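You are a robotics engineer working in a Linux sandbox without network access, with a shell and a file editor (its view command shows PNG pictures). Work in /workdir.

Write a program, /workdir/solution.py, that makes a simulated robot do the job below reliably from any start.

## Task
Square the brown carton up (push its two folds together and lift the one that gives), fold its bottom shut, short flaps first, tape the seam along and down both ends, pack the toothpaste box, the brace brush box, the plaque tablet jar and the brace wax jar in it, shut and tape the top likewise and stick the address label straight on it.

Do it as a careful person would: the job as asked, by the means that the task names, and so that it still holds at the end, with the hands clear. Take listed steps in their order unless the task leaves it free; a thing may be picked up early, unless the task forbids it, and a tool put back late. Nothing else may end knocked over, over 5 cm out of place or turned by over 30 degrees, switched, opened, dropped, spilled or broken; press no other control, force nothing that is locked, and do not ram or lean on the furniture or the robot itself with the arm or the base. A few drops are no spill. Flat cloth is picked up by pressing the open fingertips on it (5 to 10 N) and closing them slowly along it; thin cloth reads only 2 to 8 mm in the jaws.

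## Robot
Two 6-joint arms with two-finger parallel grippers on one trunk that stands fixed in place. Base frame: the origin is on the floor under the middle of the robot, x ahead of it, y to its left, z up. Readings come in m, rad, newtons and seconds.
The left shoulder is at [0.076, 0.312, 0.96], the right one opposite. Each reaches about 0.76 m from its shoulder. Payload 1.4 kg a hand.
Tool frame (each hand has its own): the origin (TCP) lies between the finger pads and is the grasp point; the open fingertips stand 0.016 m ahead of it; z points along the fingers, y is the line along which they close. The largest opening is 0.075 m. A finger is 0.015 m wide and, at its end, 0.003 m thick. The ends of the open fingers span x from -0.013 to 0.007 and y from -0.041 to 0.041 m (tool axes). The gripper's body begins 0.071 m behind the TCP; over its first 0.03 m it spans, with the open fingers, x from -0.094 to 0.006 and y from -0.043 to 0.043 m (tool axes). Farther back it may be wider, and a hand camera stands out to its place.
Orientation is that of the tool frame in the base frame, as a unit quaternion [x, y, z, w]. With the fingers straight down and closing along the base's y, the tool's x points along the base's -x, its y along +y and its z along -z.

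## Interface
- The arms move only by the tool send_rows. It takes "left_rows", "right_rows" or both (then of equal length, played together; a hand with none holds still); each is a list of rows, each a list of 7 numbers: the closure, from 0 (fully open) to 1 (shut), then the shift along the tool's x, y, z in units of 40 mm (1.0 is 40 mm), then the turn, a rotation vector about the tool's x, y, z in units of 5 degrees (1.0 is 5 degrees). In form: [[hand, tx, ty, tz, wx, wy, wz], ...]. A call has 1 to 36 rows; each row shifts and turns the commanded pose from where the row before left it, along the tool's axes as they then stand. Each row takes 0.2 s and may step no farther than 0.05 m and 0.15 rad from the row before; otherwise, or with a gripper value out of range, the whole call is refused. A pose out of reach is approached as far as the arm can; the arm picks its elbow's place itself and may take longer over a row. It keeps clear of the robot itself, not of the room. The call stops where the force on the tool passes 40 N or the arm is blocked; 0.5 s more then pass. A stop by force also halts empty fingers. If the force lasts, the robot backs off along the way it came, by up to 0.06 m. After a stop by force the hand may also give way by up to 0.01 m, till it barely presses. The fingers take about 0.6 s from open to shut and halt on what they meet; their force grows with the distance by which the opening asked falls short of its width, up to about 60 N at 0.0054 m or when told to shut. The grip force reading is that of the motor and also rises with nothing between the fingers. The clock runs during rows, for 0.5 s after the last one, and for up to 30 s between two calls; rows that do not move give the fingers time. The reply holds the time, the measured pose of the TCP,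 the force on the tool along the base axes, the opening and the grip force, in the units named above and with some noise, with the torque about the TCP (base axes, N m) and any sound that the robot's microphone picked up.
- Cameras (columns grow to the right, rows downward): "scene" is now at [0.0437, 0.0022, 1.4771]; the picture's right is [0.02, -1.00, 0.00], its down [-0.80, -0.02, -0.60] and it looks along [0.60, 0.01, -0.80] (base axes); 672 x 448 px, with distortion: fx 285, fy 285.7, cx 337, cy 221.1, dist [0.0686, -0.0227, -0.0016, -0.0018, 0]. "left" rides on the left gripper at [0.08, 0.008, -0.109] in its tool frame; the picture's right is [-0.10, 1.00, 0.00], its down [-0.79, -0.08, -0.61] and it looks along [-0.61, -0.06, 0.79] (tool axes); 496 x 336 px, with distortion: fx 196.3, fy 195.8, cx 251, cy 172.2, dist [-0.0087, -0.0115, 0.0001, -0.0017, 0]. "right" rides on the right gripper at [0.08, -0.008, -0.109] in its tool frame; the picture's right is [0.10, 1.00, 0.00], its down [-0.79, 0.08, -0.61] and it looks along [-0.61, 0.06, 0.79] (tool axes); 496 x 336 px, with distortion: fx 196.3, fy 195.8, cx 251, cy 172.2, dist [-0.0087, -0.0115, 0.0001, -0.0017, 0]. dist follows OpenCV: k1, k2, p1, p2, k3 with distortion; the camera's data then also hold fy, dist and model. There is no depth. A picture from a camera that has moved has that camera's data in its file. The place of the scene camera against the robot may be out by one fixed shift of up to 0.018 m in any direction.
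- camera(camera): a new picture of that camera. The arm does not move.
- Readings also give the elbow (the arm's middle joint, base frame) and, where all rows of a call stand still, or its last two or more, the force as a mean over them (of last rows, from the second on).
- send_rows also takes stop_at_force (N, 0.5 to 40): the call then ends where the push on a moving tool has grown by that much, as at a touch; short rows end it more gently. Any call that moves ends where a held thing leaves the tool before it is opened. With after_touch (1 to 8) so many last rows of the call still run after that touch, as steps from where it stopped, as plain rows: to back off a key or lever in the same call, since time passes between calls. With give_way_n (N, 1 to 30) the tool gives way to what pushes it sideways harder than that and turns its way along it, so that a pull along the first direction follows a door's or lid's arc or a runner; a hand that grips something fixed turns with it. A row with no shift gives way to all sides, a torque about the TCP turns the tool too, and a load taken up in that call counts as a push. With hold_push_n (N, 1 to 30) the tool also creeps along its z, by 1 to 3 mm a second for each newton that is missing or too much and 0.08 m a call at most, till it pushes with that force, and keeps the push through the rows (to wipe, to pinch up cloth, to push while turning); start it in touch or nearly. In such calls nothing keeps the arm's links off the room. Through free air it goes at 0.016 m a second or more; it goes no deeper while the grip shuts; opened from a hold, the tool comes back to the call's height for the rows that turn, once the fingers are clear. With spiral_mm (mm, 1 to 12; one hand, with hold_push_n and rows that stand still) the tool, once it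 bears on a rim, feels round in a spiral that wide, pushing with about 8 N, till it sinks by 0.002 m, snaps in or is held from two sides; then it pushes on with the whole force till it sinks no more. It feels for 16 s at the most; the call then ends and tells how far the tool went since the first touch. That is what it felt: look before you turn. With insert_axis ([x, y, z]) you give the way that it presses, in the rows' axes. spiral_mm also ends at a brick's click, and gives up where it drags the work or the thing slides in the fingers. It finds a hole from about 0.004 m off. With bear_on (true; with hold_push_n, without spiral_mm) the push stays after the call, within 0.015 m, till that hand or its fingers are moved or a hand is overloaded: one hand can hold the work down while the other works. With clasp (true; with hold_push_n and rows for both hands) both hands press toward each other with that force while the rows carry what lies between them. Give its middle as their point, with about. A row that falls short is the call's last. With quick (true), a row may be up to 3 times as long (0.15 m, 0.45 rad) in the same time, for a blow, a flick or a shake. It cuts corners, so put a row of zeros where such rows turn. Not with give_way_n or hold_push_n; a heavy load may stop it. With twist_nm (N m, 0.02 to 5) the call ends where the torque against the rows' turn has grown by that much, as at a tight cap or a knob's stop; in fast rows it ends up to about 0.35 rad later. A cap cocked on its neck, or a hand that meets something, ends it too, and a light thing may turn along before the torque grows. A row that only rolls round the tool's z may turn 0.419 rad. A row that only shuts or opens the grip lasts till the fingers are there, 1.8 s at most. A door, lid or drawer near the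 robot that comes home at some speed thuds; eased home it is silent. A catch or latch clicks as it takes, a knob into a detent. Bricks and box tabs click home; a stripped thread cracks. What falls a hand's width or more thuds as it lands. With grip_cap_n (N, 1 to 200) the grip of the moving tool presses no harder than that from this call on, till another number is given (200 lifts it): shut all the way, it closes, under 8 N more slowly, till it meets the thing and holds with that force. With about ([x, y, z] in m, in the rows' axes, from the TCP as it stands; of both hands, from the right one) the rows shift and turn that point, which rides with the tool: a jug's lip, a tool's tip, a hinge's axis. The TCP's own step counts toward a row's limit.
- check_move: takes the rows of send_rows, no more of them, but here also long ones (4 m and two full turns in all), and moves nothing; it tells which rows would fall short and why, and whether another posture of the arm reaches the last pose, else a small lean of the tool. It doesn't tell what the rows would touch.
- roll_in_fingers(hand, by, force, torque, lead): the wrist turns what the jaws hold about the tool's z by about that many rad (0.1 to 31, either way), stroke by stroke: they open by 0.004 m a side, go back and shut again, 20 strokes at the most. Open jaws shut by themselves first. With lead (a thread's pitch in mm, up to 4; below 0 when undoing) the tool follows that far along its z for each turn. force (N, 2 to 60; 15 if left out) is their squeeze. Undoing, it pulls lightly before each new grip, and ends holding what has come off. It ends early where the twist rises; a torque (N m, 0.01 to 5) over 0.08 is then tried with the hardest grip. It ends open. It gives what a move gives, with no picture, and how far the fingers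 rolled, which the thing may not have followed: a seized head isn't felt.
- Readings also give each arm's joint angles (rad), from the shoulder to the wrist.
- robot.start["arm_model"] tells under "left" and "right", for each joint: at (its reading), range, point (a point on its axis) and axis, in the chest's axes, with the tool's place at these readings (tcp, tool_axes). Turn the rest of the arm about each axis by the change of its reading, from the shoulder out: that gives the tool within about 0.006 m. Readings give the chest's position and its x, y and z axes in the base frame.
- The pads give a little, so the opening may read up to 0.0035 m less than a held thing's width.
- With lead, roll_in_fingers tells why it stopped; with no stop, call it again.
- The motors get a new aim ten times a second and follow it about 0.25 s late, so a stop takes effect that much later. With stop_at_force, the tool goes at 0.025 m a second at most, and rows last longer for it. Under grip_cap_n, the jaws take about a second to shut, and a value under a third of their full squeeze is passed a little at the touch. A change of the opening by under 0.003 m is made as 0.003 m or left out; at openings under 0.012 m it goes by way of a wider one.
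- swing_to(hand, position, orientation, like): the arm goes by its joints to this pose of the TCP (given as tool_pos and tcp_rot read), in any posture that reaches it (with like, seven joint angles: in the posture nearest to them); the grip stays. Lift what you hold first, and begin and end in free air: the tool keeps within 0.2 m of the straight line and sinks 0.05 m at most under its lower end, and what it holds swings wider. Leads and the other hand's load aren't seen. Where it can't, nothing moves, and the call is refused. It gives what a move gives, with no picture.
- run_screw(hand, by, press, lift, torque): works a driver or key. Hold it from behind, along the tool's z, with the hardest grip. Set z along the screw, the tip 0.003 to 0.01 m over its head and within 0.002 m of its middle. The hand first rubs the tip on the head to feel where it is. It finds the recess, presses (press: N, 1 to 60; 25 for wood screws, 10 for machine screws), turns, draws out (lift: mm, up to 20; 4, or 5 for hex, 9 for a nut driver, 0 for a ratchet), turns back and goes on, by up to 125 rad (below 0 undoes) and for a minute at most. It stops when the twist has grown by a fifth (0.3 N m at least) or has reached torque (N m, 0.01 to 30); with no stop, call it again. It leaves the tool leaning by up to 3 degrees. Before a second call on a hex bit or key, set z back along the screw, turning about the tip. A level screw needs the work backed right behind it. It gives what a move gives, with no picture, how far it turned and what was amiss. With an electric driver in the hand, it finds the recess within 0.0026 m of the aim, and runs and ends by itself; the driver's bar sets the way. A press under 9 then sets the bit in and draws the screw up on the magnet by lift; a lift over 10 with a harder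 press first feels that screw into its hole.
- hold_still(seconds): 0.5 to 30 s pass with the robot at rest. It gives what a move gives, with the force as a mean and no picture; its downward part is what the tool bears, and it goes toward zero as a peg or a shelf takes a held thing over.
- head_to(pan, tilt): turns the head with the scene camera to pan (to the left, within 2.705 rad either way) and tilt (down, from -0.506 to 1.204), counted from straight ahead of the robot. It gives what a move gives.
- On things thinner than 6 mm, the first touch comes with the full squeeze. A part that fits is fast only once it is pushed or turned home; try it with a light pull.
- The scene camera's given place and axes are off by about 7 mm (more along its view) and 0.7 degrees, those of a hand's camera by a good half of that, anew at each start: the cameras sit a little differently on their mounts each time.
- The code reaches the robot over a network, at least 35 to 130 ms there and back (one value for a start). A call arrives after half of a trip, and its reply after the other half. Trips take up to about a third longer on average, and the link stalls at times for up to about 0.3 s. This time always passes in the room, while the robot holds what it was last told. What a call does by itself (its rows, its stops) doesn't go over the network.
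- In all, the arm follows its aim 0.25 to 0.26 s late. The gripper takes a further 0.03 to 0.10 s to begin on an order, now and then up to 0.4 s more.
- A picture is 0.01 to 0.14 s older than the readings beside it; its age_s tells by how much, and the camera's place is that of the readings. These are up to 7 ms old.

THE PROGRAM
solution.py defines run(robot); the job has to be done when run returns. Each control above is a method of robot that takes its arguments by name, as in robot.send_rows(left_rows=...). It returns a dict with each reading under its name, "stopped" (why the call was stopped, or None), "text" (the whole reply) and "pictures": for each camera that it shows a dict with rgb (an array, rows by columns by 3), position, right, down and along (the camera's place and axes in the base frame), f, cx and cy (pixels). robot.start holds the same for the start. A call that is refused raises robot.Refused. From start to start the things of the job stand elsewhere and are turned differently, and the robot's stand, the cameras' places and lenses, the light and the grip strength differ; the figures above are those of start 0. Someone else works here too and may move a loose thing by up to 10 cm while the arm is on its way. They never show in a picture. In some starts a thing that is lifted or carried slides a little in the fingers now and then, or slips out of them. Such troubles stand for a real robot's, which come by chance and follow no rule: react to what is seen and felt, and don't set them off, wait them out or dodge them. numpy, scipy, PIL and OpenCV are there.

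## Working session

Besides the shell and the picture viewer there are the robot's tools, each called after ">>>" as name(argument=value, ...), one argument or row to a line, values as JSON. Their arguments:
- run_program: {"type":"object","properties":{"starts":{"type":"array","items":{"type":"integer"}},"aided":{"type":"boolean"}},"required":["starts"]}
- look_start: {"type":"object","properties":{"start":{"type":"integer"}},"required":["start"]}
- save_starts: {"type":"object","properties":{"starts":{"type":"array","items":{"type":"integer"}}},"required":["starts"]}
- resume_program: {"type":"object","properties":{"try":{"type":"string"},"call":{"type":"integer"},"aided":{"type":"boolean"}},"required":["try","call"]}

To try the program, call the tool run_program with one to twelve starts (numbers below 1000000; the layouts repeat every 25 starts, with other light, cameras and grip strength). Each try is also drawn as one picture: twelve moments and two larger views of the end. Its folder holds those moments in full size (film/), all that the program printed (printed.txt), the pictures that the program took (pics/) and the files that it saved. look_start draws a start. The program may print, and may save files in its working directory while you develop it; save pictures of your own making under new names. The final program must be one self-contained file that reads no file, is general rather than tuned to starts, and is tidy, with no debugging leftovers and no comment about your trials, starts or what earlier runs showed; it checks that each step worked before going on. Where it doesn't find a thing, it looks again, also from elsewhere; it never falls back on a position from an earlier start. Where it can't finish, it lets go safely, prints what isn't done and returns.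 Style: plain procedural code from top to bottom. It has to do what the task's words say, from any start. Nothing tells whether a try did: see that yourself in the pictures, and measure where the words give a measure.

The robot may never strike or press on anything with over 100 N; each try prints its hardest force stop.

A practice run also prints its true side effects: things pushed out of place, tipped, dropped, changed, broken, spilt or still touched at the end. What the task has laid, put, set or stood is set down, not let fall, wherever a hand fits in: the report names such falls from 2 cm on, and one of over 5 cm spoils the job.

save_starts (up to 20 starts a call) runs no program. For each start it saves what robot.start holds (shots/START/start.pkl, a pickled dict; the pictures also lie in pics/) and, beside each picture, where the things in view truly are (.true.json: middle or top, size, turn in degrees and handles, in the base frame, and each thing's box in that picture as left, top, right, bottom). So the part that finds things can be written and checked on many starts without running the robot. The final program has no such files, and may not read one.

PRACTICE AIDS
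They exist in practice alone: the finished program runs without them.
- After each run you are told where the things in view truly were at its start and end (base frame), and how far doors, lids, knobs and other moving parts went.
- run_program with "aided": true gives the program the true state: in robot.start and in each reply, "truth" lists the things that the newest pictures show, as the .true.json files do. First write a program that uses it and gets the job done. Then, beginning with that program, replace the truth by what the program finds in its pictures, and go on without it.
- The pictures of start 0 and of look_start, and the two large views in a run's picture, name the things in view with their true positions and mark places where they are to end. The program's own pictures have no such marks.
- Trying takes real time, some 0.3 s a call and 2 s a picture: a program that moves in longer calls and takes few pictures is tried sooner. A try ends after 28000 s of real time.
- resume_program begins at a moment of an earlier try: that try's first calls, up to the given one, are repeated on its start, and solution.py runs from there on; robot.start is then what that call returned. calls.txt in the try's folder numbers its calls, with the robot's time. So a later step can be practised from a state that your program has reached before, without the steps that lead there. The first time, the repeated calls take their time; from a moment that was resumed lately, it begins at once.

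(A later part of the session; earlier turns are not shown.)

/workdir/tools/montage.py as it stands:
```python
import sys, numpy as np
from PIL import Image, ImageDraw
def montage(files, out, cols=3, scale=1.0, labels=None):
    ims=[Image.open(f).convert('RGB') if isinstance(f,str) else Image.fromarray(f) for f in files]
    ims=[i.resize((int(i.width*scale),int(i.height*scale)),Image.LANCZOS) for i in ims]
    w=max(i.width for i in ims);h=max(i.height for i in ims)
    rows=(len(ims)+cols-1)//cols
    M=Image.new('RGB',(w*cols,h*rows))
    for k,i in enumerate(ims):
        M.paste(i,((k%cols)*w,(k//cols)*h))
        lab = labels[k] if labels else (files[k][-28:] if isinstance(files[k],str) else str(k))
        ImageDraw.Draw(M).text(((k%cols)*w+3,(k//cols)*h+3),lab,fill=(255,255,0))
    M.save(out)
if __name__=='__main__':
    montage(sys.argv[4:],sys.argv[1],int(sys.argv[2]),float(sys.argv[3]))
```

```bash
cd /workdir && cat dev/job.py
```

```text
def within(box, v, u, height):
    """A point given by its place over the carton's footprint and its height over the table."""
    return box.c + rz(box.yaw) @ V(v, u, height)


def relative(box, point):
    return rz(box.yaw).T @ (point - box.c)


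# ---------------------------------------------------------------- finding the carton, and calibrating on it

def sample(view, points):
    """Log colours at these points of the room."""
    uv = pixels(view, points).astype(np.float32)
    colours = cv2.remap(view.log, uv.reshape(-1, uv.shape[-2], 2), None, cv2.INTER_LINEAR)
    return colours.reshape(*uv.shape[:-1], 3)


def faces(box):
    """Points spread over the carton's panels."""
    quads, shares = carton_quads(box), np.linspace(0.08, 0.92, 4)
    return np.concatenate([quads[:, 0] + a * (quads[:, 1] - quads[:, 0]) + b * (quads[:, 3] - quads[:, 0])
                           for a in shares for b in shares])


def unevenness(view, points):
    """How far the colours at these points are from being one and the same brown, or tape."""
    colours = sample(view, points)
    warmth = colours[..., 0] - colours[..., 2]
    middle = np.median(warmth, axis=-1)
    off = warmth - middle[..., None]
    return np.where(S.taped & (off > 0.28), 0, np.minimum(abs(off), 0.1)).mean(-1) + (abs(middle - 0.65) > 0.35)


def likely_places(view, box, reach, turn):
    """Places around the expected one at which the carton's outline would hold the most even brown."""
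    steps = np.arange(-reach, reach + 0.001, 0.012)
    shifts = np.array([V(x, y, 0) for x in steps for y in steps])
    points, ranked = faces(box) - box.c, []
    for yaw in np.arange(-turn, turn + 1, 5):
        uneven = unevenness(view, box.c + shifts[:, None] + points @ rz(yaw).T)
        ranked.append((uneven.min(), *shifts[uneven.argmin(), :2], yaw))
    return [changed(box, np.r_[t[1:], np.zeros(5)]) for t in sorted(ranked)[:4]]


def expect(box, place=0.012, yaw=4.0, skew=2.0, flaps=3.0):
    """Follow the carton anew from this guess, with these doubts."""
    S.box = S.guess = box
    follow(np.r_[place, place, yaw, skew, np.broadcast_to(flaps, 4)])


def accept(result):
    believe(result)
    S.box = changed(S.guess, S.x[N:])


def find_carton(*guesses, reach=0.12, turn=20, **doubts):
    """With the arms out of the way, search the scene picture for the carton in any of the guessed states."""
    rest()
    view, results = look("scene"), []
    for box in [box for guess in guesses for box in [guess] + likely_places(view, guess, reach, turn)]:
        expect(box, **doubts)
        result = sight(view, shape_of(box))
        view.p, view.R = camera_pose("scene", view.picture, result.x)
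        results.append((result.score - 800 * unevenness(view, faces(changed(box, result.x[N:]))), result, box))
    _, result, box = max(results, key=lambda entry: entry[0]); say("  scene", [f"{e[0]:.0f}/{e[1].score:.0f}" for e in results], f"{result.share:.2f}")
    require(result.share > 0.4, "the carton is not to be seen as it should be")
    expect(box, **doubts)
    accept(result)
    S.view = develop("scene", view.picture)
    return S.box


def glance(side, view=None):
    """Improve what is known of the carton and of this arm from its camera. Tells whether the carton was there."""
    result = sight(view or look(side), shape_of(S.guess))
    there = result.count > 30 and result.share > 0.24
    if there:
        accept(result)
    return there


def facing(target, R, distance):
    """The pose from which a hand's camera has the target just above its fingertips."""
    return target - distance * unit(R @ V(-0.36, 0, 1)) - R @ V(0.08, 0, -0.109), R, JAWS


def correct(measure, measured, doubt):
    """A Kalman step for a direct measurement."""
    H = np.array([(measure(S.x + step) - measure(S.x)) / 1e-4 for step in 1e-4 * np.eye(len(S.x))]).T
    gain = np.linalg.solve(H @ S.P @ H.T + doubt ** 2 * np.eye(len(H)), H @ S.P).T
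    believe(SimpleNamespace(x=S.x + gain @ (measured - measure(S.x)), P=S.P - gain @ H @ S.P))


def calibrate_mount(side, views):
    """Place a hand's camera by its open fingertips, the only dark things that all its views share."""
    def expected(x):
        (offset, mount), x = S.mount[side], x[FIRST[side]:]
        corners = np.array([V(0.005, y, TIP) for y in (-0.039, 0.039)])
        return pixels(views[0], corners, (offset + x[9:12], turned(x[12:15]) @ mount)).ravel()

    light, found = np.max([view.rgb[..., 0] for view in views], axis=0).astype(np.float32), []
    for u, v in np.rint(expected(S.x)).astype(int).reshape(2, 2):
        patch = cv2.resize(light[v - 18:v + 22, u - 22:u + 22], None, fx=4, fy=4, interpolation=cv2.INTER_CUBIC)
        dark = patch < (np.percentile(patch, 4) + np.percentile(patch[:40], 30)) / 2
        labels = cv2.connectedComponents(dark.astype(np.uint8))[1]
        rows, columns = np.nonzero(labels == np.bincount(labels[-8:][dark[-8:]], minlength=2).argmax())
        top = rows < rows.min() + 5
        found += [u - 22 + (columns[top].mean() - 1.5) / 4, v - 18 + (rows.min() - 2) / 4]
    error = found - expected(S.x)
    if abs(error).max() < 17 and abs(error[1] - error[3]) < 3.5:
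        correct(expected, V(*found), 0.7)


def calibrate():
    """Find the flat carton, then learn each arm's joint offsets from three views of it."""
    box = find_carton(carton(V(0.45, 0.03), 0, 178, lying=True), reach=0.2, turn=30, skew=0.2, flaps=0.3)
    S.tint["scene"] = np.median(sample(S.view, faces(box)), axis=0)
    for side, s in MIRROR.items():
        views = []
        for azimuth, tilt, roll in ((40, 22, 0), (65, 30, 75), (45, 25, -65)):
            swing(**{side: facing(within(box, 0, -0.07, 0), lean(azimuth * s, tilt, roll * s), 0.32)}, wait=1)
            views.append(look(side))
        rest(side)
        calibrate_mount(side, views)
        require(sum(glance(side, view) for view in views) > 1, "the carton was not to be seen from the hand")
        S.tint[side] = np.median([np.median(sample(view, faces(S.box)[::2]), axis=0) for view in views], axis=0)


# ---------------------------------------------------------------- finding the other things by their colours

# Each test takes red over green, green over blue and lightness, all as logarithms and relative to the carton.
COLOURS = {
    "red": lambda a, b, light: (a > 0.42) & (b < 0.12),
    "orange": lambda a, b, light: (a > 0.1) & (a < 0.5) & (b > 0.25),
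    "purple": lambda a, b, light: (a > -0.1) & (b < -0.6),
    "green": lambda a, b, light: (a < -0.42) & (b > -0.22),
    "blue": lambda a, b, light: (a < -0.27) & (b < -0.48) & (b < 0.6 * a - 0.1),
    "dark": lambda a, b, light: (b < -0.25) & (a > -0.5) & (light < -0.25),
    "not wood": lambda a, b, light: b < -0.15,
}
CELL = 0.0015


def coloured(view, colour, points):
    c = sample(view, points) - S.tint[view.name]
    return COLOURS[colour](c[..., 0] - c[..., 1], c[..., 1] - c[..., 2], c.mean(-1)) & (c.mean(-1) > -2.5)


def patch(view, colour, height, sides, near, reach, join=0.005):
    """The patch of a colour, this high over the table and near a place, whose sides are most like those given."""
    xs, ys = (near[k] + np.arange(-reach - sides[0], reach + sides[0], CELL) for k in (0, 1))
    mask = coloured(view, colour, np.stack(np.broadcast_arrays(xs[:, None], ys, TABLE + height), -1))
    mask = mask.astype(np.uint8)
    for operation, width in ((cv2.MORPH_OPEN, 0.004), (cv2.MORPH_CLOSE, join), (cv2.MORPH_OPEN, min(sides[1] / 4, 0.018))):
        mask = cv2.morphologyEx(mask, operation, cv2.getStructuringElement(cv2.MORPH_ELLIPSE, (int(width / CELL) | 1,) * 2))
        contours = cv2.findContours(mask, cv2.RETR_EXTERNAL, cv2.CHAIN_APPROX_NONE)[0]
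        cv2.drawContours(mask, contours, -1, 1, cv2.FILLED)
    found = []
    for contour in contours:
        corners = cv2.boxPoints(cv2.minAreaRect(contour))[:, ::-1] * CELL + V(xs[0], ys[0])
        short, long = sorted(corners[[0, 2]] - corners[1], key=size)
        misfit = max(abs(size(long) - sides[0]), abs(size(short) - sides[1])) / (0.012 + 0.12 * sides[0])
        if misfit < 1 and size(corners.mean(0) - near[:2]) < reach:
            found.append(SimpleNamespace(c=on_table(corners.mean(0)), yaw=heading(long), misfit=misfit))
    return min(found, key=lambda thing: thing.misfit, default=None)


def see_gun(view, near, reach):
    """The lying gun, by the middle of its handle. Its yaw points from the handle to the roller."""
    gun = patch(view, "red", 0.029, (0.133, 0.03), near.c, reach)
    if gun:
        gun.yaw = near.yaw + wrap(gun.yaw - near.yaw, 180)
    return gun


def survey():
    """Note where the tray, the gun, the label feeder and the table's front edge are."""
    view, c = develop("scene", S.view.picture), S.box.c
    S.tray = patch(view, "not wood", 0.008, (0.282, 0.172), c + 0.24 * Y, 0.2)
    S.home = see_gun(view, SimpleNamespace(c=c - 0.33 * Y, yaw=0), 0.3)
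    S.feeder = patch(view, "dark", 0.0375, (0.16, 0.155), c - 0.48 * Y, 0.25, join=0.012)
    require(S.tray and S.home and S.feeder, "the tray, the tape gun and the label feeder are not all to be seen")
    line = on_table(S.tray.c) - np.arange(0.15, 0.3, CELL)[:, None] * X
    S.front = line[coloured(view, "not wood", line).argmax(), 0]
    S.gun = S.home
    S.spot = on_table(V(max(0.39, S.tray.c[0] - 0.1), S.tray.c[1] - 0.245))
    S.bench = carton(V(min(S.tray.c[0] + 0.045, 0.465), min(S.tray.c[1] - 0.25, 0.02)), 54, 90)


# ---------------------------------------------------------------- the tape gun

# Places in the gun's axes, from the middle of its handle: x toward the roller, y toward the roll, z up as it lies.
ROLLER, HUB, WEIGHT = V(0.233, -0.032, 0), V(0.122, 0.03, 0), V(0.112, 0.016, -0.004)
GRASPS = {"plain": (V(0.007, 0, -0.002), rot(Y, -20) @ DOWN), "reversed": (V(0.047, 0, -0.002), rot(Y, -20) @ DOWN @ rz(180))}


def lying(gun, lift=0.0):
    """The place of the roller and the axes of a gun on the table."""
    return gun.c + rz(gun.yaw) @ ROLLER + (0.029 + lift) * Z, rz(gun.yaw)


def holding(roller, G, force=(0, 0, 0), carried=1.0, grasp=None):
    """The way point at which the held gun has this roller place and these axes, and pushes with a force."""
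    offset, R = grasp or S.grasp
    loads = (4 * carried * Z, roller + G @ (WEIGHT - ROLLER)), (V(*force), roller)
    return loaded("right", roller + G @ (offset - ROLLER), G @ R, *loads)


def held_gun():
    (p, R), (offset, turn) = pose("right"), S.grasp
    return p + R @ turn.T @ (ROLLER - offset), R @ turn.T


def take_gun(way):
    """Grip the handle of the lying gun and lift it."""
    def over(lift):
        return (*holding(*lying(S.gun, lift), carried=0, grasp=GRASPS[way]), 0.055)

    for _ in range(4):
        swing(right=over(0.1), wait=1)
        gun = see_gun(look("right"), S.gun, 0.15)
        if gun and size(gun.c - S.gun.c) < 0.02:
            break
        if not gun:
            rest()
            gun = see_gun(look("scene"), S.gun, 0.4)
        require(gun, "the tape gun is not to be seen")
        S.gun = gun
    S.gun = gun
    go(right=[over(0.05), over(0)], step=0.015)
    grip("right", 0)
    require(0.017 < opening("right") < 0.026, "the tape gun's handle was missed")
    S.grasp = GRASPS[way]
    S.pivot["right"] = S.grasp[1].T @ (ROLLER - S.grasp[0])
    go(right=[holding(*lying(gun, lift)) for lift in (0.01, 0.05)], step=0.015)


def lay_gun(place):
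    roller, G = held_gun()
    if roller[2] < TABLE + 0.12:
        go(right=holding(on_table(roller, 0.125), G), step=0.03)
    go(right=[holding(*lying(place, lift)) for lift in (0.095, 0.012)], step=0.03)
    go(right=holding(*lying(place, -0.002), carried=0), step=0.005)
    S.gun, S.grasp, S.pivot["right"] = place, None, TIP * Z
    grip("right", 0.055, wait=2)
    go(right=(aim("right")[0] + 0.1 * Z, None))


def parking_place():
    """A free place where the gun lies across the arm, so that the wrist can take it in either grasp."""
    def outside(points, c, yaw, half):
        return np.linalg.norm(np.maximum(abs((points - c) @ rz(yaw))[:, :2] - half, 0), axis=1)

    discs = np.array([V(-0.065, 0, 0), V(0, 0, 0), V(0.06, 0, 0), HUB, V(0.19, -0.01, 0), ROLLER])
    radii, ranked = V(0.05, 0.04, 0.035, 0.058, 0.03, 0.02), []
    for x in np.arange(0.25, 0.59, 0.015):
        for y in np.arange(-0.52, -0.2, 0.015):
            for across in (67, 76, 85, 94, 103):
                gun = SimpleNamespace(c=on_table(V(x, y)), yaw=heading(V(x - 0.06, y + 0.3)) + across)
                points = gun.c + discs @ rz(gun.yaw).T
                gaps = np.min([outside(points, S.bench.c, 0, 0) - 0.127, outside(points, S.bench.c - 0.05 * X, 0, V(0.12, 0.105)),
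                               outside(points, S.feeder.c - 0.01 * X, 0, V(0.075, 0.064)), S.tray.c[0] + 0.19 - points[:, 0]], axis=0)
                margin = min((gaps - radii).min(), points[3, 0] - S.front - 0.05, 0.035)
                ranked.append((margin - 0.0004 * abs(across - 85) - 0.01 * size(points[3] - S.gun.c), gun))
    for _, gun in sorted(ranked, key=lambda entry: -entry[0]):
        if min(room("right", *holding(*lying(gun, lift), grasp=grasp)) for grasp in GRASPS.values() for lift in (0, 0.1)) > 5:
            return gun
    raise Trouble("there is no room to turn the tape gun")


# ---------------------------------------------------------------- squaring the carton up

def slide(points, goals, turns, force):
    """Press both shut hands on the carton at two points and slide them to two goals."""
    swing(**{s: at(s, points[s] + 0.09 * Z, turns[s], gap=0) for s in SIDES})
    go(**{s: at(s, points[s] + 0.02 * Z, turns[s]) for s in SIDES})
    go(**{s: [at(s, points[s] - 0.002 * Z, turns[s]), at(s, points[s], turns[s], -force * Z)] for s in SIDES}, step=0.005)
    lag = {s: np.zeros(3) for s in SIDES}
    for share in (0.34, 0.67, 1, 1, 1):
        wanted = goals(share)
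        go(**{s: at(s, wanted[s] + lag[s], turns[s], -force * Z) for s in SIDES}, step=0.01)
        errors = {s: (wanted[s] - tips(s)) * V(1, 1, 0) for s in SIDES}
        lag = {s: lag[s] + 0.8 * errors[s] for s in SIDES}
        if share == 1 and max(map(size, errors.values())) < 0.004:
            break
    go(**{s: at(s, tips(s), turns[s], -force / 2 * Z) for s in SIDES}, step=0.012)
    go(**{s: at(s, tips(s) + 0.06 * Z, turns[s]) for s in SIDES}, step=0.02)


def drag(box, c, yaw, spots, turns, force):
    """Slide the carton to a place and yaw by pressing on two spots of it."""
    def goals(share):
        moved = carton(box.c + share * (c - box.c), box.yaw + share * (yaw - box.yaw), box.skew)
        return {s: within(moved, *spots[s]) for s in SIDES}
    slide(goals(0), goals, turns, force)
    box.c, box.yaw = on_table(c), yaw


def make_room():
    """Bring the gun's roll and the flat carton apart, so that a hand fits at each fold."""
    behind = S.spot[0] + 0.13 - (S.gun.c + rz(S.gun.yaw) @ HUB)[0]
    if behind > 0.012:
        take_gun("plain")
        lay_gun(SimpleNamespace(c=S.gun.c + behind * X, yaw=S.gun.yaw))
< truncated lines 308-404 >
...directions out of the carton and along the crease."""
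    a, b = carton_quads(box)[3 * flap + 1, :2]
    out = np.cross(unit(b - a), Z)
    return (a + b) / 2 - out * BOARD / 2, out, unit(b - a)


def leading(R, normal, gap):
    """From between the fingertips to the edge that touches a surface with this normal: a pad's, if the jaws are open."""
    facing = np.clip(5 * normal @ R, -1, 1)
    return R @ V(-0.0015 - 0.0065 * facing[0], facing[1] * (gap / 2 if gap else -0.003), 0)


def on_flap(side, flap, R, angle, reach, push=0.0, clear=0.0, inward=0.0, lift=0.0, gap=0.0):
    """Fingertips on a flap's outer face, this far from the crease, pushing across it and level inward.

    Short flaps are pushed a little toward the long diagonal, which squares a skewed carton instead of collapsing it.
    """
    c, out, along = crease(S.box, flap)
    c = c + flap % 2 * 0.0012 * (S.box.skew - 90) * along
    normal, radial = out * cos(angle) + Z * sin(angle), Z * cos(angle) - out * sin(angle)
    point = c + reach * radial + (BOARD + clear) * normal - leading(R, normal, gap) + lift * Z
    line = unit((S.box.c - c) * V(1, 1, 0))
    return at(side, point, R, (push * cos(angle) + inward) * line - push * sin(angle) * Z, gap)


def felt_angle(side, flap, near):
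    """The angle of the flap that this hand's tips lie on."""
    c, out, _ = crease(S.box, flap)
    d = tips(side) + leading(pose(side)[1], out * cos(near) + Z * sin(near), S.gap[side]) - c
    d = V(d[2], -d @ out)
    return wrap(heading(d) - 80) + 80 + np.degrees(np.arcsin(min(BOARD / size(d), 1)))


def toward(flap, tilt, roll=0):
    """A hand that leans in over a flap from outside."""
    return lean(S.box.yaw + 90 * flap + 180, tilt, roll)


def break_crease(side, flap, R, gap, push, brace):
    """Bend a fresh crease, pushing harder as long as it resists. brace(force) is the other hand's way point."""
    other, angle, most = SIDES[side == "left"], 0, push + 6
    go(**{side: on_flap(side, flap, R, 0, 0.057, gap=gap), other: brace(0)}, step=0.005)
    for _ in range(10):
        force = push * np.interp(angle, [20, 50], [1, 0.65])
        go(**{side: on_flap(side, flap, R, angle + 12, 0.057, force, gap=gap), other: brace(force * cos(angle + 12))}, step=0.005)
        before, angle = angle, felt_angle(side, flap, angle); tr(f"bend {flap} {force:.1f} {angle:.0f}", mm(relative(S.box, tips(side))), mm(relative(S.box, tips(other))))
        if angle > 58:
            return
        if angle < before + 7:
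            push = min(push + 1.5, most)
    raise Trouble("a flap does not fold")


def fold_short_flaps():
    """Break one crease after the other with the pads of open jaws, then overbend both flaps so that they rest level."""
    flaps, G = {"left": LEFT, "right": RIGHT}, rz(S.box.yaw)
    turns = {s: G @ rot(Y, -25) @ G.T @ toward(flaps[s], 12, 90 * MIRROR[s]) for s in SIDES}

    def astride(side, angle, reach, **how):
        return on_flap(side, flaps[side], turns[side], angle, reach, gap=0.055, **how)

    def way(side, angle, **how):
        tilt = np.interp(angle, [55, 90, 115, 135, 150, 168], [50, 40, 35, 28, 21, 15])
        return on_flap(side, flaps[side], toward(flaps[side], tilt), angle, 0.048, **how)

    swing(**{s: astride(s, 0, 0.057, clear=0.02, lift=0.05) for s in SIDES})
    go(right=astride("right", 0, 0.057, clear=0.018), left=astride("left", 0, 0.026, clear=0.018), step=0.02)
    break_crease("right", RIGHT, turns["right"], 0.055, 6, lambda force: astride("left", 0, 0.026, inward=force))
    go(right=[astride("right", 50, 0.055), astride("right", 35, 0.05, clear=0.004), astride("right", 35, 0.024, clear=0.006)],
       left=[astride("left", 0, 0.026), astride("left", 0, 0.035, clear=0.01), astride("left", 0, 0.057, clear=0.01)], step=0.01)
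    break_crease("left", LEFT, turns["left"], 0.055, 6, lambda force: astride("right", 35, 0.024, inward=force))
    go(left=[astride("left", 45, 0.055), astride("left", 30, 0.057, clear=0.01), astride("left", 30, 0.057, clear=0.01, lift=0.05)],
       right=[astride("right", 35, 0.024), astride("right", 30, 0.04, clear=0.01), astride("right", 30, 0.057, clear=0.01, lift=0.05)], step=0.012); tr("broken")
    S.box.skew = np.clip(S.box.skew, 86, 94)
    swing(**{s: way(s, 30, clear=0.02, lift=0.05) for s in SIDES})
    go(**{s: way(s, 30, clear=0.015) for s in SIDES}, step=0.02)
    go(**{s: [way(s, 35)] + [way(s, angle, push=3) for angle in (55, 70, 85, 100, 120)] for s in SIDES}, step=0.006); tr("120", [round(felt_angle(s, flaps[s], 120)) for s in SIDES])
    go(**{s: [way(s, 135, push=4), way(s, 150, push=5), way(s, 168, push=6)] for s in SIDES}, step=0.004); tr("168", [round(felt_angle(s, flaps[s], 160)) for s in SIDES])
    go(**{s: [way(s, angle) for angle in (155, 140, 120, 100, 80)] + [way(s, 70, clear=0.015, lift=0.07)] for s in SIDES}, step=0.01)
    box = S.box
    box = find_carton(carton(box.c, box.yaw, box.skew, (0, 87, 0, 87), box.lower), reach=0.04, flaps=(3, 8, 3, 8))
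    require(min(box.upper[[LEFT, RIGHT]]) > 76, "the short flaps do not stay down")


def turn_carton(c, yaw):
    """Carry the standing carton to a place and yaw by its near flap."""
    box = S.box

    def way(share, lift=0.0, gap=None):
        moved = changed(box, np.r_[share * (c - box.c)[:2], share * (yaw - box.yaw), np.zeros(5)])
        middle, out, along = crease(moved, NEAR)
        return at("left", middle + out * BOARD / 2 - 0.01 * along + (0.042 + lift) * Z, rz(moved.yaw) @ pinching(45, 90), gap=gap)

    swing(left=way(0, 0.07, 0.05), wait=1)
    require(glance("left") and size(S.box.c - box.c) < 0.012, "the carton has moved")
    go(left=way(0), step=0.015)
    grip("left", 0.015)
    grip("left", 0, cap=25)
    go(left=[way(share, 0.003) for share in (0.25, 0.5, 0.75, 1)], step=0.012, turn=4)
    go(left=way(1, -0.001), step=0.005)
    grip("left", 0.045, wait=3)
    go(left=way(1, 0.07), step=0.02)
    find_carton(carton(c, yaw, box.skew, box.upper, box.lower), reach=0.04)


def along_seam(tilt):
    """The left hand leaning in over the carton's left end, with its jaws across the seam."""
    return lean(S.box.yaw - 90, tilt)


def fold_long_flaps():
    """Fold the near flap; hold it, the short flaps and the carton down in open jaws; fold the far flap."""
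    RL, RR, cradle = along_seam(30), toward(NEAR, 50, -90), toward(NEAR, 35, -90)

    def far(angle, reach, **how):
        return on_flap("left", FAR, RL, angle, reach, gap=0.04, **how)

    def near(angle, reach, **how):
        return on_flap("right", NEAR, RR, angle, reach, **how)

    def hold(lift=0.0, away=0.0, down=0.0, inward=0.0):
        c, out, _ = crease(S.box, NEAR)
        point = c + (0.003 + away - 0.025 * cos(35)) * out + (0.004 + lift - 0.025 * sin(35)) * Z
        return at("right", point, cradle, -inward * out - down * Z, gap=0.05)

    swing(left=far(0, 0.057, clear=0.018, lift=0.05), right=near(0, 0.057, clear=0.03, lift=0.04))
    go(left=far(0, 0.026, clear=0.018), right=near(0, 0.057, clear=0.018), step=0.02)
    break_crease("right", NEAR, RR, 0, 8, lambda force: far(0, 0.026, inward=force))
    go(right=[near(80, 0.05, push=5), near(90, 0.045, push=8)], left=[far(0, 0.026), far(0, 0.035, clear=0.01)], step=0.005); tr("near down")
    go(right=[near(70, 0.045, clear=0.005), hold(0.05, 0.015)], left=far(0, 0.057, clear=0.01), step=0.01, wait=2)
    go(right=[hold(0.02, 0.012, 3), hold(0.003, 0.008, 10), hold(down=14)], step=0.005); tr("cradle", mm(relative(S.box, tips("right"))))
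    break_crease("left", FAR, RL, 0.04, 8, lambda force: hold(down=14, inward=0.8 * force))
    go(left=[far(75, 0.05, push=5), far(90, 0.045, push=9)], right=hold(down=12), step=0.005); tr("far down", round(felt_angle("left", FAR, 90)))
    go(left=[far(70, 0.04, clear=0.005), far(50, 0.05, clear=0.01), far(50, 0.05, clear=0.02, lift=0.05)],
       right=[hold(0.01, 0.005, 5), hold(0.04, 0.015), hold(0.09, 0.03)], step=0.01)
    box = S.box
    box = find_carton(carton(box.c, box.yaw, box.skew, (50, 88, 50, 88), box.lower), reach=0.04, flaps=(10, 3, 10, 3))
    require(min(box.upper[[FAR, NEAR]]) > 35, "the long flaps do not stay folded")


# ---------------------------------------------------------------- taping

END = LENGTH / 2 + BOARD + 0.012


def on_top(v, u, height=0.0):
    """A point over the shut long flaps."""
    return within(S.box, v, u, crease(S.box, FAR)[0][2] - TABLE + BOARD + height)


def rolling(u, height, pitch, along=0.0, down=0.0, v=0.0):
    """The upright gun with its roller's axle at this place by the seam and its handle pitched forward."""
    G = rz(S.box.yaw)
    axes = G @ rot(X, -pitch) @ np.array([[0, 0, -1], [0, -1, 0], [-1, 0, 0]])
    return holding(on_top(v, u, height), axes, G @ V(0, along, -down))


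def straddle(height, down=0.0):
    """The left hand's open jaws on both long flaps."""
    return at("left", on_top(0, 0.065, height), along_seam(35), -down * Z, 0.07)


def steady(height, down=0.0, v=0.05):
    """The shut left hand on the far flap, out of the gun's way."""
    return at("left", on_top(v, 0.02, height), lean(-82, 60, -30), -down * Z, 0)


def tape_first_end():
    """Shut the long flaps with the left hand and roll the tape up the right end."""
    roller, G = held_gun()
    go(right=[holding(on_table(roller, 0.125), G), rolling(-0.16, 0, 0, v=-0.1), rolling(-END - 0.02, -0.055, -8)], step=0.03)
    swing(left=straddle(0.1), wait=1)
    require(glance("left"), "the carton has moved")
    go(left=straddle(0.04), step=0.015)
    go(left=[straddle(0.025, 2), straddle(0.012, 8), straddle(0, 16)], step=0.005); tr("straddle", mm(relative(S.box, tips("left") - on_top(0, 0) + S.box.c)))
    S.heard = ""
    go(right=[rolling(-END + 0.003, -0.055, -8), rolling(-END, -0.055, -8, 6)], step=0.004); tr("press", *where())
    go(right=[rolling(-END, -0.02, -8, 6, -0.5), rolling(-END, -0.012, -8, 5)], step=0.004); tr("up", *where())
    go(right=[rolling(-END - 0.003, -0.011, -8), rolling(-END - 0.003, 0.006, -5), rolling(-END + 0.006, 0.02, -3), rolling(-0.096, 0.02, 0)],
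       step=0.005)


def tape_seam():
    """Roll along the seam; halfway the tape holds the flaps and the left hand moves aside."""
    go(right=[rolling(-0.096, 0.008, 0), rolling(-0.096, 0.01, 0, 0, 6)], step=0.004); tr("land", *where())
    go(right=rolling(-0.015, 0.01, 0, 0.5, 6), step=0.006); tr("mid", *where())
    go(left=[straddle(0.004, 8), straddle(0.008), straddle(0.05)], step=0.008)
    go(left=[at("left", on_top(0.08, 0.1, 0.06), along_seam(45), gap=0), steady(0.05, v=0.12)])
    go(right=[rolling(0.03, 0.01, 15, 0, 6), rolling(0.08, 0.01, 45, 0, 6)], step=0.006, turn=3); tr("late", *where())
    go(left=[steady(0.03), steady(0.01)], step=0.015)
    go(left=[steady(0), steady(0, 14)], step=0.005); tr("hold", mm(relative(S.box, tips("left") - on_top(0, 0) + S.box.c)))
    go(right=rolling(0.098, 0.01, 52, 0.3, 6), step=0.004); tr("end", *where())


def tape_second_end():
    """Roll down the left end, then pitch the gun back till its blade cuts the tape."""
    top = (held_gun()[0] - on_top(0, 0))[2] - 0.012
    go(right=[rolling(0.1, top + 0.014, 52), rolling(END + 0.006, top + 0.008, 52), rolling(END + 0.006, top - 0.009, 52)], step=0.004); tr("edge", *where())
    go(right=[rolling(END, top - 0.009, 52, -1), rolling(END, top - 0.011, 52, -4), rolling(END, top - 0.014, 52, -6, 0.5),
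              rolling(END, -0.062, 52, -6, 0.5)], step=0.004); tr("down", *where())
    for pitch in (42, 32, 22):
        go(right=rolling(END + 0.0004 * (45 - pitch), -0.06, pitch, -3), step=0.004, turn=2); tr("cut", pitch, *where())
        if "snap" in S.heard:
            break
    go(right=[rolling(END + 0.012, -0.06, pitch), rolling(END + 0.025, -0.06, 40)], step=0.01); tr("off", *where())
    go(left=[steady(0.003, 6), steady(0.008), steady(0.06, v=0.09)], step=0.008)
    rest("left")
    go(right=[rolling(END + 0.03, 0.06, 30), rolling(0, 0.08, 10), rolling(-0.16, 0.05, 0, v=-0.1)], step=0.03)


def tape():
    """One strip up the right end, along the seam and down the left end, while the left hand holds the carton."""
    if S.gun is S.home or abs(S.gun.yaw) < 30:
        take_gun("plain")
        lay_gun(parking_place()); say("park", mm(S.gun.c), round(S.gun.yaw))
    take_gun("reversed")
    tape_first_end()
    tape_seam()
    tape_second_end()
    lay_gun(S.gun)
    box, S.taped = S.box, True
    find_carton(carton(box.c, box.yaw, box.skew, (90, 90, 90, 90), box.lower), reach=0.04, flaps=(5, 1, 5, 1))


# ---------------------------------------------------------------- turning the carton over

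def bring_round(c, yaw):
    """Turn and slide the shut carton by two corners of its top."""
    for _ in range(4):
        box = S.box
        if size(box.c - c) < 0.015 and abs(box.yaw - yaw) < 5:
            return
        height = on_top(0, 0)[2] - TABLE
        drag(box, c, yaw, {"left": (0.045, 0.075, height), "right": (-0.045, -0.075, height)}, {"left": lean(-45, 30), "right": lean(40, 30)}, 3)
        find_carton(box, reach=0.06, turn=30, flaps=1)
    raise Trouble("the carton does not slide round")


def tumble():
    """Clasp the upturned carton by its ends, off its middle, so that it swings onto its far side when lifted."""
    box = S.box
    G, offset, start = rz(box.yaw), 0.042, 0.116

    def clasp(*stages):
        return {side: [at(side, within(box, v, -s * (LENGTH / 2 + BOARD + clear), height),
                          G @ rot(Y, roll) @ lean(72 * s, 83, 90 * s), s * force * G[:, 1], 0)
                       for v, height, clear, force, roll in stages] for side, s in MIRROR.items()}

    swing(**clasp((-offset, 0.2, 0.05, 0, 0)))
    go(**clasp((-offset, start + 0.03, 0.03, 0, 0), (-offset, start, 0.02, 0, 0)), step=0.02)
    go(**clasp((-offset, start, -0.003, 0, 0), (-offset, start, 0, 7, 0)), step=0.004); tr("clasp", *[mm(relative(box, tips(s))) for s in SIDES])
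    for stage in ((0.015 - offset, start + 0.025, 0, 7, 0), (0.025 - offset, 0.175, 0, 7, 10), (0.015 - offset, 0.185, 0, 7, 25), (-offset, 0.18, 0, 7, 30), (-offset, 0.14, 0, 7, 20), (-offset, 0.0715 + offset, 0, 7, 10)):
        go(**clasp(stage), step=0.006, turn=3); tr("tumble", *[mm(relative(box, tips(s))) for s in SIDES])
    go(**clasp((-offset, 0.0715 + offset, 0, 0, 10), (-offset, 0.0715 + offset, 0.025, 0, 10)), step=0.006)
    go(**clasp((-offset, 0.2, 0.06, 0, 0)))
    find_carton(carton(within(box, 0.01 - offset, 0, 0), box.yaw, 180 - box.skew, lower=90, lying=True), reach=0.08, skew=1)


# ---------------------------------------------------------------- packing

def eased(side, point, R, axis=None):
    """R, tilted away from the robot about an axis as little as lets the wrist reach the point."""
    if axis is None:
        axis = rz(heading(point - V(0.06, -0.3 * MIRROR[side], 0))) @ Y
    return max((rot(axis, -tilt) @ R for tilt in range(0, 46, 3)), key=lambda Q: min(room(side, point - TIP * Q[:, 2], Q), 6))
```

```bash
cd /workdir && cat dev/dbg.py dev/o.py tools/mk2.py dev/e1.py && cat dev/cloud.py
```

```text
# ================================================================ development harness
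import pickle, base64, zlib, time, copy
np.set_printoptions(precision=3, suppress=True, linewidth=200)
SNAP = {}; TRUTH = {}; PICS = []; MASKS = []
def snapshot():
    d = {k: v for k, v in vars(S).items() if k not in ("robot", "view", "seen")}
    d["reply"] = {k: v for k, v in S.reply.items() if k.startswith(("left", "right", "text"))}
    return pickle.dumps(d)
class Counted:
    def __init__(s, r): s._r = r; s.Refused = r.Refused; s.start = r.start
    def __getattr__(s, k):
        f = getattr(s._r, k)
        def g(**kw):
            SNAP[S.n] = snapshot(); S.n += 1
            r = f(**kw)
            if r.get("truth"):
                S.seen = r["truth"]
                for t in r["truth"]: TRUTH[t["name"]] = t
            if k == "camera":
                P = dict(r["pictures"][kw["camera"]]); P["rgb"] = cv2.imencode(".png", P["rgb"])[1]
                PICS.append(dict(n=S.n, name=kw["camera"], P=P, truth=r.get("truth"), S=SNAP[S.n - 1]))
            if k == "send_rows":
                odd = [l for l in r["text"].split("\n") if l and not l.startswith(("left_", "right_", "chest", "head", "t:", "left joints", "right joints", "heard: rip", "truth"))]
                if r["stopped"] or odd: print(f"[{S.n}] !!", r["stopped"] or "", " / ".join(odd)[:300])
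            return r
        return g
def mm(v): return np.rint(1000 * np.asarray(v)).astype(int)
def force(side): return V(*S.reply[side + "_contact_force"])
def say(*a): print(f"[{S.n}]", *a)
def flaps():
    tr = {t["name"][13:]: t for t in getattr(S, "seen", []) if t["name"].startswith("brown carton")}
    out = " ".join(f"{''.join(w[0] for w in k.split()).upper()}={t['now']:.0f}" for k, t in sorted(tr.items()) if "now" in t and abs(t["now"]) >= 1.5 and k not in ("back wall", "right wall") and not ("bottom" in k and t["now"] > 89.4 and getattr(S, "round", 0) == 1))
    if "" in tr: out += f" |{mm(tr['']['centre'])} {tr['']['yaw']:.0f} {tr['']['tilt']}"
    return out
def tr(*a):
    if "truth" not in S.robot.start: return say(*a)
    S.robot.camera(camera="scene"); say(*a, np.rint(force("left")).astype(int), np.rint(force("right")).astype(int), flaps())
def mark(name):
    b = S.box; seen = {t["name"][13:]: t for t in getattr(S, "seen", []) if t["name"].startswith("brown carton")}
    q = carton_quads(b); walls = q[::3].mean(1)
    e = [min((walls - t["centre"] for t in [t]).__next__(), key=size) for k, t in seen.items() if k in ("", "back wall", "left wall", "right wall")]
    say("MARK", name, mm(b.c[:2]), f"yaw {b.yaw:.1f} skew {b.skew:.1f}", np.rint(b.upper).astype(int), "err", mm(np.median(e, 0)) if e else "", flaps())
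_sight = sight
def sight(view, shape, brown=True):
    r = _sight(view, shape, brown)
    if view.name != "scene": say(f"  sight {view.name} {r.score:.0f}/{r.share:.2f}/{r.count}", mm(r.z[:3]), np.round(r.z[3:6], 1), mm(r.z[6:8] - S.x[N:N + 2]))
    return r
def run(robot):
    if BLOB:
        for k, v in pickle.loads(zlib.decompress(base64.b64decode(BLOB))).items(): setattr(S, k, v)
        S.reply = getattr(S, "reply", robot.start)
    else: begin(robot)
    S.n = getattr(S, "n", 0); S.robot = Counted(robot)
    try: main()
    except Exception as e:
        import traceback; print("FAILED", repr(e), [f"{f.name}:{f.lineno}" for f in traceback.extract_tb(e.__traceback__)][1:])
    finally:
        SNAP[S.n] = snapshot(); pickle.dump(SNAP, open("snap.pkl", "wb")); pickle.dump(PICS, open("pics.pkl", "wb"))
def peek(side):
    """true minus calibrated reading of the tips, by the hand camera"""
    v = look(side); b = S.box; prior = np.diag(np.r_[[0.006] * 3, [2] * 3, [1e-4] * 2, 0.01, 2, [25] * 4] ** 2)
    t = {k["name"][13:]: k for k in S.seen if k["name"].startswith("brown carton")}
    r = fit(v, shape_of(b), np.zeros(14), prior); d = r.z[:3] + np.cross(np.radians(r.z[3:6]), tips(side) - v.p)
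    say("  peek", side, f"{r.share:.2f}/{r.count}", mm(rz(b.yaw).T @ d), np.round(r.z[3:6], 1), np.rint(r.z[9:]))
def show_tape():
    b = S.box; h = on_top(0, 0)[2] - TABLE
    swing(left=facing(within(b, 0, 0.1, h - 0.01), lean(b.yaw - 90 - 25, 40, -30), 0.2), wait=1); look("left"); rest()
    swing(right=facing(within(b, 0, -0.1, h - 0.01), lean(b.yaw + 90 - 60, 40, -30), 0.2), wait=1); look("right"); rest()
def where():
    h, S.heard = S.heard.replace("heard: ", " "), "snap" * ("snap" in S.heard)
    return mm(relative(S.box, held_gun()[0] - on_top(0, 0) + S.box.c)), h
"""offline: core + job + helpers"""
import sys,os,glob,pickle,time
sys.path[:0]=['/workdir/dev','/workdir/tools']
BLOB=None
exec(open('/workdir/dev/core.py').read()+(open('/workdir/dev/job.py').read() if os.path.exists('/workdir/dev/job.py') else '')+open('/workdir/dev/dbg.py').read())
from montage import montage
loud=sight; sight=_sight
S.x=np.zeros(N); S.P=np.diag(DOUBT**2); S.n=0
def rundir(n,st=None): return sorted(glob.glob(f'/workdir/runs/{int(n):03d}_'+('*' if st is None else f'start{st}')))[0]
def pics(n,st=None):
    D=pickle.load(open(rundir(n,st)+'/pics.pkl','rb'))
    for d in D: d['P']['rgb']=cv2.imdecode(d['P']['rgb'],1); d['T']={t['name']:t for t in d['truth'] or []}
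    return D
def state(d):
    for k,v in pickle.loads(d['S']).items(): setattr(S,k,v)
def draw(view,shape,z,im=None,col=(0,255,255),zoom=2):
    im=cv2.resize(view.rgb,None,fx=zoom,fy=zoom,interpolation=cv2.INTER_CUBIC) if im is None else im
    place,_=outline(view,shape,z,8/zoom)
    for u in place(z): cv2.circle(im,tuple(np.rint(((u+0.5)*zoom-0.5)*16).astype(int)),14,col,-1,cv2.LINE_AA,4)
    return im
def refit(d,zoom=1,crop=None):
    state(d); v=develop(d['name'],d['P']); r=sight(v,shape_of(S.guess)); im=cv2.resize(v.rgb,None,fx=zoom,fy=zoom,interpolation=cv2.INTER_CUBIC)
    place,normal=outline(v,shape_of(S.guess),r.z,6 if d['name']!='scene' else 3.5); uv=place(r.z); e,dark=edge_strength(v,uv,normal,6,True)
    m=2.5*1.5*gaussian_filter1d(e,1.5,1,mode='constant')[:,12]
    for u,a,k in zip(uv,m,dark[:,12]): cv2.circle(im,tuple(np.rint(((u+0.5)*zoom-0.5)*16).astype(int)),16,(0,0,255) if k else (0,255,0) if a>0.12 else (255,255,0) if a>0.05 else (255,0,0),-1,cv2.LINE_AA,4)
    print(d['n'],d['name'],f'{r.score:.0f}/{r.share:.2f}/{r.count}',mm(r.z[:3]),np.round(r.z[3:6],1),np.round(r.z[6:]*[1e3,1e3,1,1,1,1,1,1],1))
    return im if crop is None else im[crop[1]*zoom:crop[3]*zoom,crop[0]*zoom:crop[2]*zoom]
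import sys,glob,base64,zlib,os,pickle,re
# mk2.py exp.py [run call [start]]
os.chdir('/workdir')
src=open('dev/core.py').read()+(open('dev/job.py').read() if os.path.exists('dev/job.py') else '')
src=src.replace('\ndef run(robot):','\ndef final_run(robot):')
blob=None
if len(sys.argv)>2:
    d=sorted(glob.glob(f'runs/{int(sys.argv[2]):03d}_'+(f'start{sys.argv[4]}' if len(sys.argv)>4 else '*')))[0]
    blob=base64.b64encode(zlib.compress(pickle.load(open(d+'/snap.pkl','rb'))[int(sys.argv[3])])); print('resume',d,sys.argv[3])
src+='BLOB = %r\n'%blob+open('dev/dbg.py').read()+open(sys.argv[1]).read()
compile(src,'s','exec'); open('solution.py','w').write(src)
def main():
    S.taped = True
    bring_round(S.bench.c, 0); mark("round")
    tumble(); mark("lying"); S.round = 1
    stand_up(90); mark("up"); inspect(); mark("inspected"); rest()
    for name, az in (("toothpaste box", -90), ("brace brush box", -90), ("plaque tablet jar", 0), ("brace wax jar", 0)):
        c = V(*TRUTH[name]["centre"]); R = eased("left", c + 0.08 * Z, lean(az, 0), Y)
        swing(left=facing(c, R, 0.2), wait=1); look("left")
from geom import hand_parts, edges as _edges
import functools
@functools.lru_cache(None)
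def cloud(w,side):
    E=_edges(hand_parts(w,side)); P=[]
    for a,b in E:
        n=int(np.linalg.norm(b-a)/0.004)+1; P+= [a+(b-a)*k/n for k in range(n+1)]
    return np.unique(np.round(P,4),axis=0)
def qdist(P,quads):
    o,a,b=quads[:,0],quads[:,1]-quads[:,0],quads[:,3]-quads[:,0]; d=P[:,None]-o
    s=np.clip((d*a).sum(2)/(a*a).sum(1),0,1); t=np.clip((d*b).sum(2)/(b*b).sum(1),0,1)
    return np.linalg.norm(d-s[...,None]*a-t[...,None]*b,axis=2)-BOARD/2
def clear(side,p,R,w,box):
    C=cloud(w,side); D=qdist(p+C@R.T,carton_quads(box)); i,j=np.unravel_index(D.argmin(),D.shape)
    return D.min(), 'FLNR'[j//3], mm(C[i])
```

```bash
cd /workdir && sed -n 300,410p dev/job.py; cat dev/geom.py; cat tools/hp.py tools/last.py
```

```text
def make_room():
    """Bring the gun's roll and the flat carton apart, so that a hand fits at each fold."""
    behind = S.spot[0] + 0.13 - (S.gun.c + rz(S.gun.yaw) @ HUB)[0]
    if behind > 0.012:
        take_gun("plain")
        lay_gun(SimpleNamespace(c=S.gun.c + behind * X, yaw=S.gun.yaw))
    for _ in range(3):
        box = find_carton(S.box, skew=0.2, flaps=0.3)
        if size(box.c - S.spot) < 0.012 and abs(box.yaw) < 4:
            return
        drag(box, S.spot, 0, {"left": (0, 0.04, 0.01), "right": (0, -0.17, 0.012)},
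             {"left": lean(-45, 15), "right": lean(20, 15)}, 4)


def square_up():
    """The left hand stops the left fold. The right one pushes the right fold toward it, lifts it and overbends it."""
    box = S.box
    G, x = rz(box.yaw), -0.035
    RL, RR = G @ lean(-90, 26, -90), G @ lean(90, 19.5, 90)

    def stop(push, down=18):
        return at("left", within(box, x, 0.111, 0.002), RL, G @ V(0, -push, -down))

    def arc(angle, push, down=0, tilt=19.5, along=0):
        risen = V(0, WIDTH * (1 - cos(angle)), WIDTH * sin(angle) - 0.005)
        force = push * unit(V(0, WIDTH + LENGTH, 0) - risen) + V(0, along, -down)
        return at("right", within(box, *(start + risen)), G @ lean(90, tilt, 90), G @ force)

    def risen():
        return relative(box, tips("right"))[2] - start[2]

    swing(left=at("left", within(box, x, 0.114, 0.07), RL, gap=0), right=at("right", within(box, x, -0.266, 0.08), RR, gap=0.015))
    go(left=at("left", within(box, x, 0.112, 0.018), RL), right=at("right", within(box, x, -0.266, 0.018), RR), step=0.02)
    go(left=at("left", within(box, x, 0.111, 0.002), RL, 4 * RL[:, 2]),
       right=at("right", within(box, x, -0.266, 0.002), RR, 3 * RR[:, 2]), step=0.005)
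    go(left=stop(0), step=0.005)
    height = relative(box, tips("right"))[2]; tr("table", mm(relative(box, tips("left"))), mm(relative(box, tips("right"))))
    go(right=at("right", within(box, x, -0.238, height - 0.002), RR, G @ V(0, 3, -3)), step=0.005)
    start = V(x, relative(box, tips("left"))[1] - 0.353, height)
    go(left=stop(4), right=arc(2, 7, 2), step=0.005)
    start[1] = relative(box, tips("right"))[1]; tr("2", mm(relative(box, tips("left"))), mm(relative(box, tips("right"))))
    go(left=stop(5), right=arc(8, 7), step=0.005)
    go(left=stop(12), right=arc(10, 18), step=0.01, turn=2.3); tr("10", mm(relative(box, tips("right"))))
    require(relative(box, tips("right"))[1] < start[1] + 0.025, "the finger slipped off the carton's fold")
    go(right=arc(20, 17), step=0.006, turn=2.3); tr("20", mm(relative(box, tips("right"))))
    require(relative(box, tips("right"))[1] < start[1] + 0.035, "the finger slipped off the carton's fold")
    go(left=stop(7), right=[arc(26, 14), arc(32, 11), arc(45, 8)], step=0.01, turn=2.3); tr("45", mm(relative(box, tips("right"))))
    go(left=stop(4, 14), right=[arc(58, 6, 0, 23), arc(70, 5, 0, 27), arc(80, 4.5, 0, 31), arc(90, 4.5, 0, 31), arc(95, 4, 3, 31)],
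       step=0.012, turn=2.3); tr("95", mm(relative(box, tips("right"))))
    go(left=[at("left", within(box, x, 0.135, 0.04), RL), at("left", within(box, x, 0.25, 0.12), RL),
             at("left", within(box, x, 0.33, 0.2), G @ lean(-90, 10, -90))], step=0.03)
    go(right=[arc(105, 0, 5, 31, 1)] + [arc(angle, 0, 3, 31) for angle in (115, 125, 133, 139)], step=0.012); tr("139", mm(relative(box, tips("right"))))
    go(right=[arc(angle, 0, 1, 31) for angle in (130, 120, 110, 100)] + [at("right", within(box, x, -0.085, 0.19), G @ lean(90, 35, 90))],
       step=0.015)
    box = find_carton(carton(box.c, box.yaw, 98, lying=True), skew=5)
    require(box.skew < 106, "the carton did not stay square")


def pinching(slant, pitch):
    """Jaws that close across a level flap from the front left, then pitched down toward the far side."""
    return rot(Y, pitch) @ lean(-slant, 90, 90)


def stand_up(lower):
    """Pinch the uppermost near flap of the lying carton and swing the carton onto its far end."""
    box, yaw = S.box, 10
    G, spot = rz(box.yaw), V(-0.095, 0.01, 0)
    roof, R = carton_quads(box)[0].mean(0), rz(box.yaw) @ pinching(47, 30)
    middle, goal = roof - 0.0718 * Z, on_table(S.spot + 0.03 * X)
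    foot = HINGE[0] + (BOARD if lower else FLAP[0])

    def swung(share, clear=0.012, over=0):
        c, B = middle + share * (goal - middle), rz(box.yaw + share * (yaw - box.yaw))
        c[2] = TABLE + foot * sin(90 * share) + 0.0735 * cos(90 * share) + clear
        return at("left", c + B @ rot(Y, 90 * share) @ (spot + 0.0718 * Z), B @ pinching(47, max(30, 90 * share + over)))

    swing(left=at("left", roof + G @ (spot + V(-0.05, 0.02, 0.06)), R, gap=0.056), wait=1)
    require(glance("left") and size(S.box.c - box.c) < 0.012, "the carton has moved")
    go(left=[at("left", roof + G @ (spot + shift), R) for shift in (V(-0.04, 0.015, -0.008), V(0, 0, -0.008))], step=0.015)
    go(left=at("left", roof + G @ (spot + V(0.004, 0, 0.012)), R, gap=0.015), step=0.005)
    grip("left", 0, cap=20); tr("pinched", opening("left"))
    go(left=[swung(share) for share in (0.1, 0.2, 0.33, 0.5)] + [swung(share, 0.02, 8) for share in (0.65, 0.8, 1)], step=0.015, turn=5.7); tr("hang")
    go(left=swung(1, -0.002), step=0.005, turn=2.3); tr("down")
    grip("left", 0.05)
    p, R = aim("left")
    go(left=(p - 0.07 * R[:, 2], R), step=0.02)
    find_carton(carton(goal, yaw, box.skew, lower=lower), reach=0.06, skew=3)


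def inspect():
    """Look at the standing carton from both hands."""
    for side, s in MIRROR.items():
        swing(**{side: facing(within(S.box, 0, 0, 0.12), lean(50 * s, 25), 0.33)}, wait=1)
        require(glance(side), "the carton has moved")


# ---------------------------------------------------------------- folding the flaps

FAR, LEFT, NEAR, RIGHT = range(4)


def crease(box, flap):
    """The middle of a flap's crease, on the inner face, and the directions out of the carton and along the crease."""
    a, b = carton_quads(box)[3 * flap + 1, :2]
    out = np.cross(unit(b - a), Z)
    return (a + b) / 2 - out * BOARD / 2, out, unit(b - a)


def leading(R, normal, gap):
import numpy as np, cv2
from scipy.spatial.transform import Rotation as Rot
def project(P, X):
    X=np.atleast_2d(X); C=np.array([P["right"],P["down"],P["along"]])
    q=(X-P["position"])@C.T; x,y=q[:,0]/q[:,2],q[:,1]/q[:,2]
    k1,k2,p1,p2,k3=P["dist"]; r=x*x+y*y; s=1+k1*r+k2*r*r+k3*r**3
    return np.c_[P["cx"]+P["f"]*(x*s+2*p1*x*y+p2*(r+2*x*x)),P["cy"]+P["fy"]*(y*s+p1*(r+2*y*y)+2*p2*x*y)]
def rect(z,x0,x1,y0,y1): return [(x0,y0,z),(x1,y0,z),(x1,y1,z),(x0,y1,z)]
def ring(z,cx,r,n=10): return [(cx+r*np.cos(a),r*np.sin(a),z) for a in np.linspace(0,2*np.pi,n,endpoint=False)]
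def hand_parts(w,side):
    """list of lofts (lists of rings) in tool frame"""
    parts=[]
    for s in (1,-1):
        parts.append([rect(z,x0,x1,s*(w/2),s*(w/2+t)) for z,x0,x1,t in [(0.016,-0.008,0.005,0.003),(-0.005,-0.02,0.006,0.007),(-0.03,-0.04,0.006,0.017),(-0.05,-0.065,0.006,0.025),(-0.058,-0.088,0.006,0.026),(-0.072,-0.088,0.006,0.026)]])
    parts.append([rect(z,-0.094,0.006,-0.046,0.046) for z in (-0.066,-0.09)])
    parts.append([ring(z,-0.044,0.03) for z in (-0.09,-0.13,-0.17,-0.2)])
    s=1 if side=="left" else -1
    parts.append([rect(z,0.075,0.105,0.008*s-0.013,0.008*s+0.013) for z in (-0.102,-0.135)])
    parts.append([[(x,0.008*s*f+a,-0.125+b) for a,b in((-.004,-.004),(.004,-.004),(.004,.004),(-.004,.004))] for x,f in((-0.015,0),(0.08,1))])
    return [np.array(p) for p in parts]
def edges(parts):
    E=[]
    for L in parts:
        for r in L: E+=[(r[i],r[(i+1)%len(r)]) for i in range(len(r))]
        for a,b in zip(L[:-1],L[1:]): E+=list(zip(a,b))
    return np.array(E)
# hp.py run count [rot] [start] : last hand pictures
import sys
exec(open('/workdir/dev/o.py').read())
D=pics(sys.argv[1], sys.argv[4] if len(sys.argv)>4 else None); k=int(sys.argv[2]); r=int(sys.argv[3]) if len(sys.argv)>3 else 0
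L=[d for d in D if d['name']!='scene'][-k:]
montage([np.ascontiguousarray(np.rot90(d['P']['rgb'],r)) for d in L],'/workdir/tmp/m.png',min(k,3),1.3 if k<3 else 1,[f"{d['n']} {d['name']}" for d in L])
import sys,glob,os
sys.path.insert(0,'/workdir/tools')
from montage import montage
import argparse
ap=argparse.ArgumentParser();ap.add_argument('-r',default=None);ap.add_argument('-c',type=int,default=3);ap.add_argument('-s',type=float,default=1.0)
ap.add_argument('-k',default='');ap.add_argument('-a',type=int,default=0);ap.add_argument('-b',type=int,default=999);ap.add_argument('--crop',default=None);ap.add_argument('--film',action='store_true');ap.add_argument('-o',default='/workdir/tmp/m.png')
ap.add_argument('-i',default=None)
a=ap.parse_args()
runs=sorted(glob.glob('/workdir/runs/*'),key=lambda p:int(os.path.basename(p).split('_')[0]))
run=runs[-1] if a.r is None else [r for r in runs if int(os.path.basename(r).split('_')[0])==int(a.r)][0]
fs=sorted(glob.glob(run+('/film/*' if a.film else '/pics/*')+a.k+'*.png'),key=lambda p:int(os.path.basename(p).split('_')[0]))
if not a.film: fs=[f for f in fs if not os.path.basename(f).startswith('000')]
fs=fs[a.a:a.b]
if a.i: fs=[fs[int(i)] for i in a.i.split(',')]
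from PIL import Image;import numpy as np
ims=[]
for f in fs:
    im=Image.open(f).convert('RGB')
    if a.crop and ('scene' in f or a.film or a.k): im=im.crop(tuple(map(int,a.crop.split(','))))
    ims.append(np.array(im))
montage(ims,a.o,a.c,a.s,[os.path.basename(f)[:-4] for f in fs]);print(run,len(fs))
```

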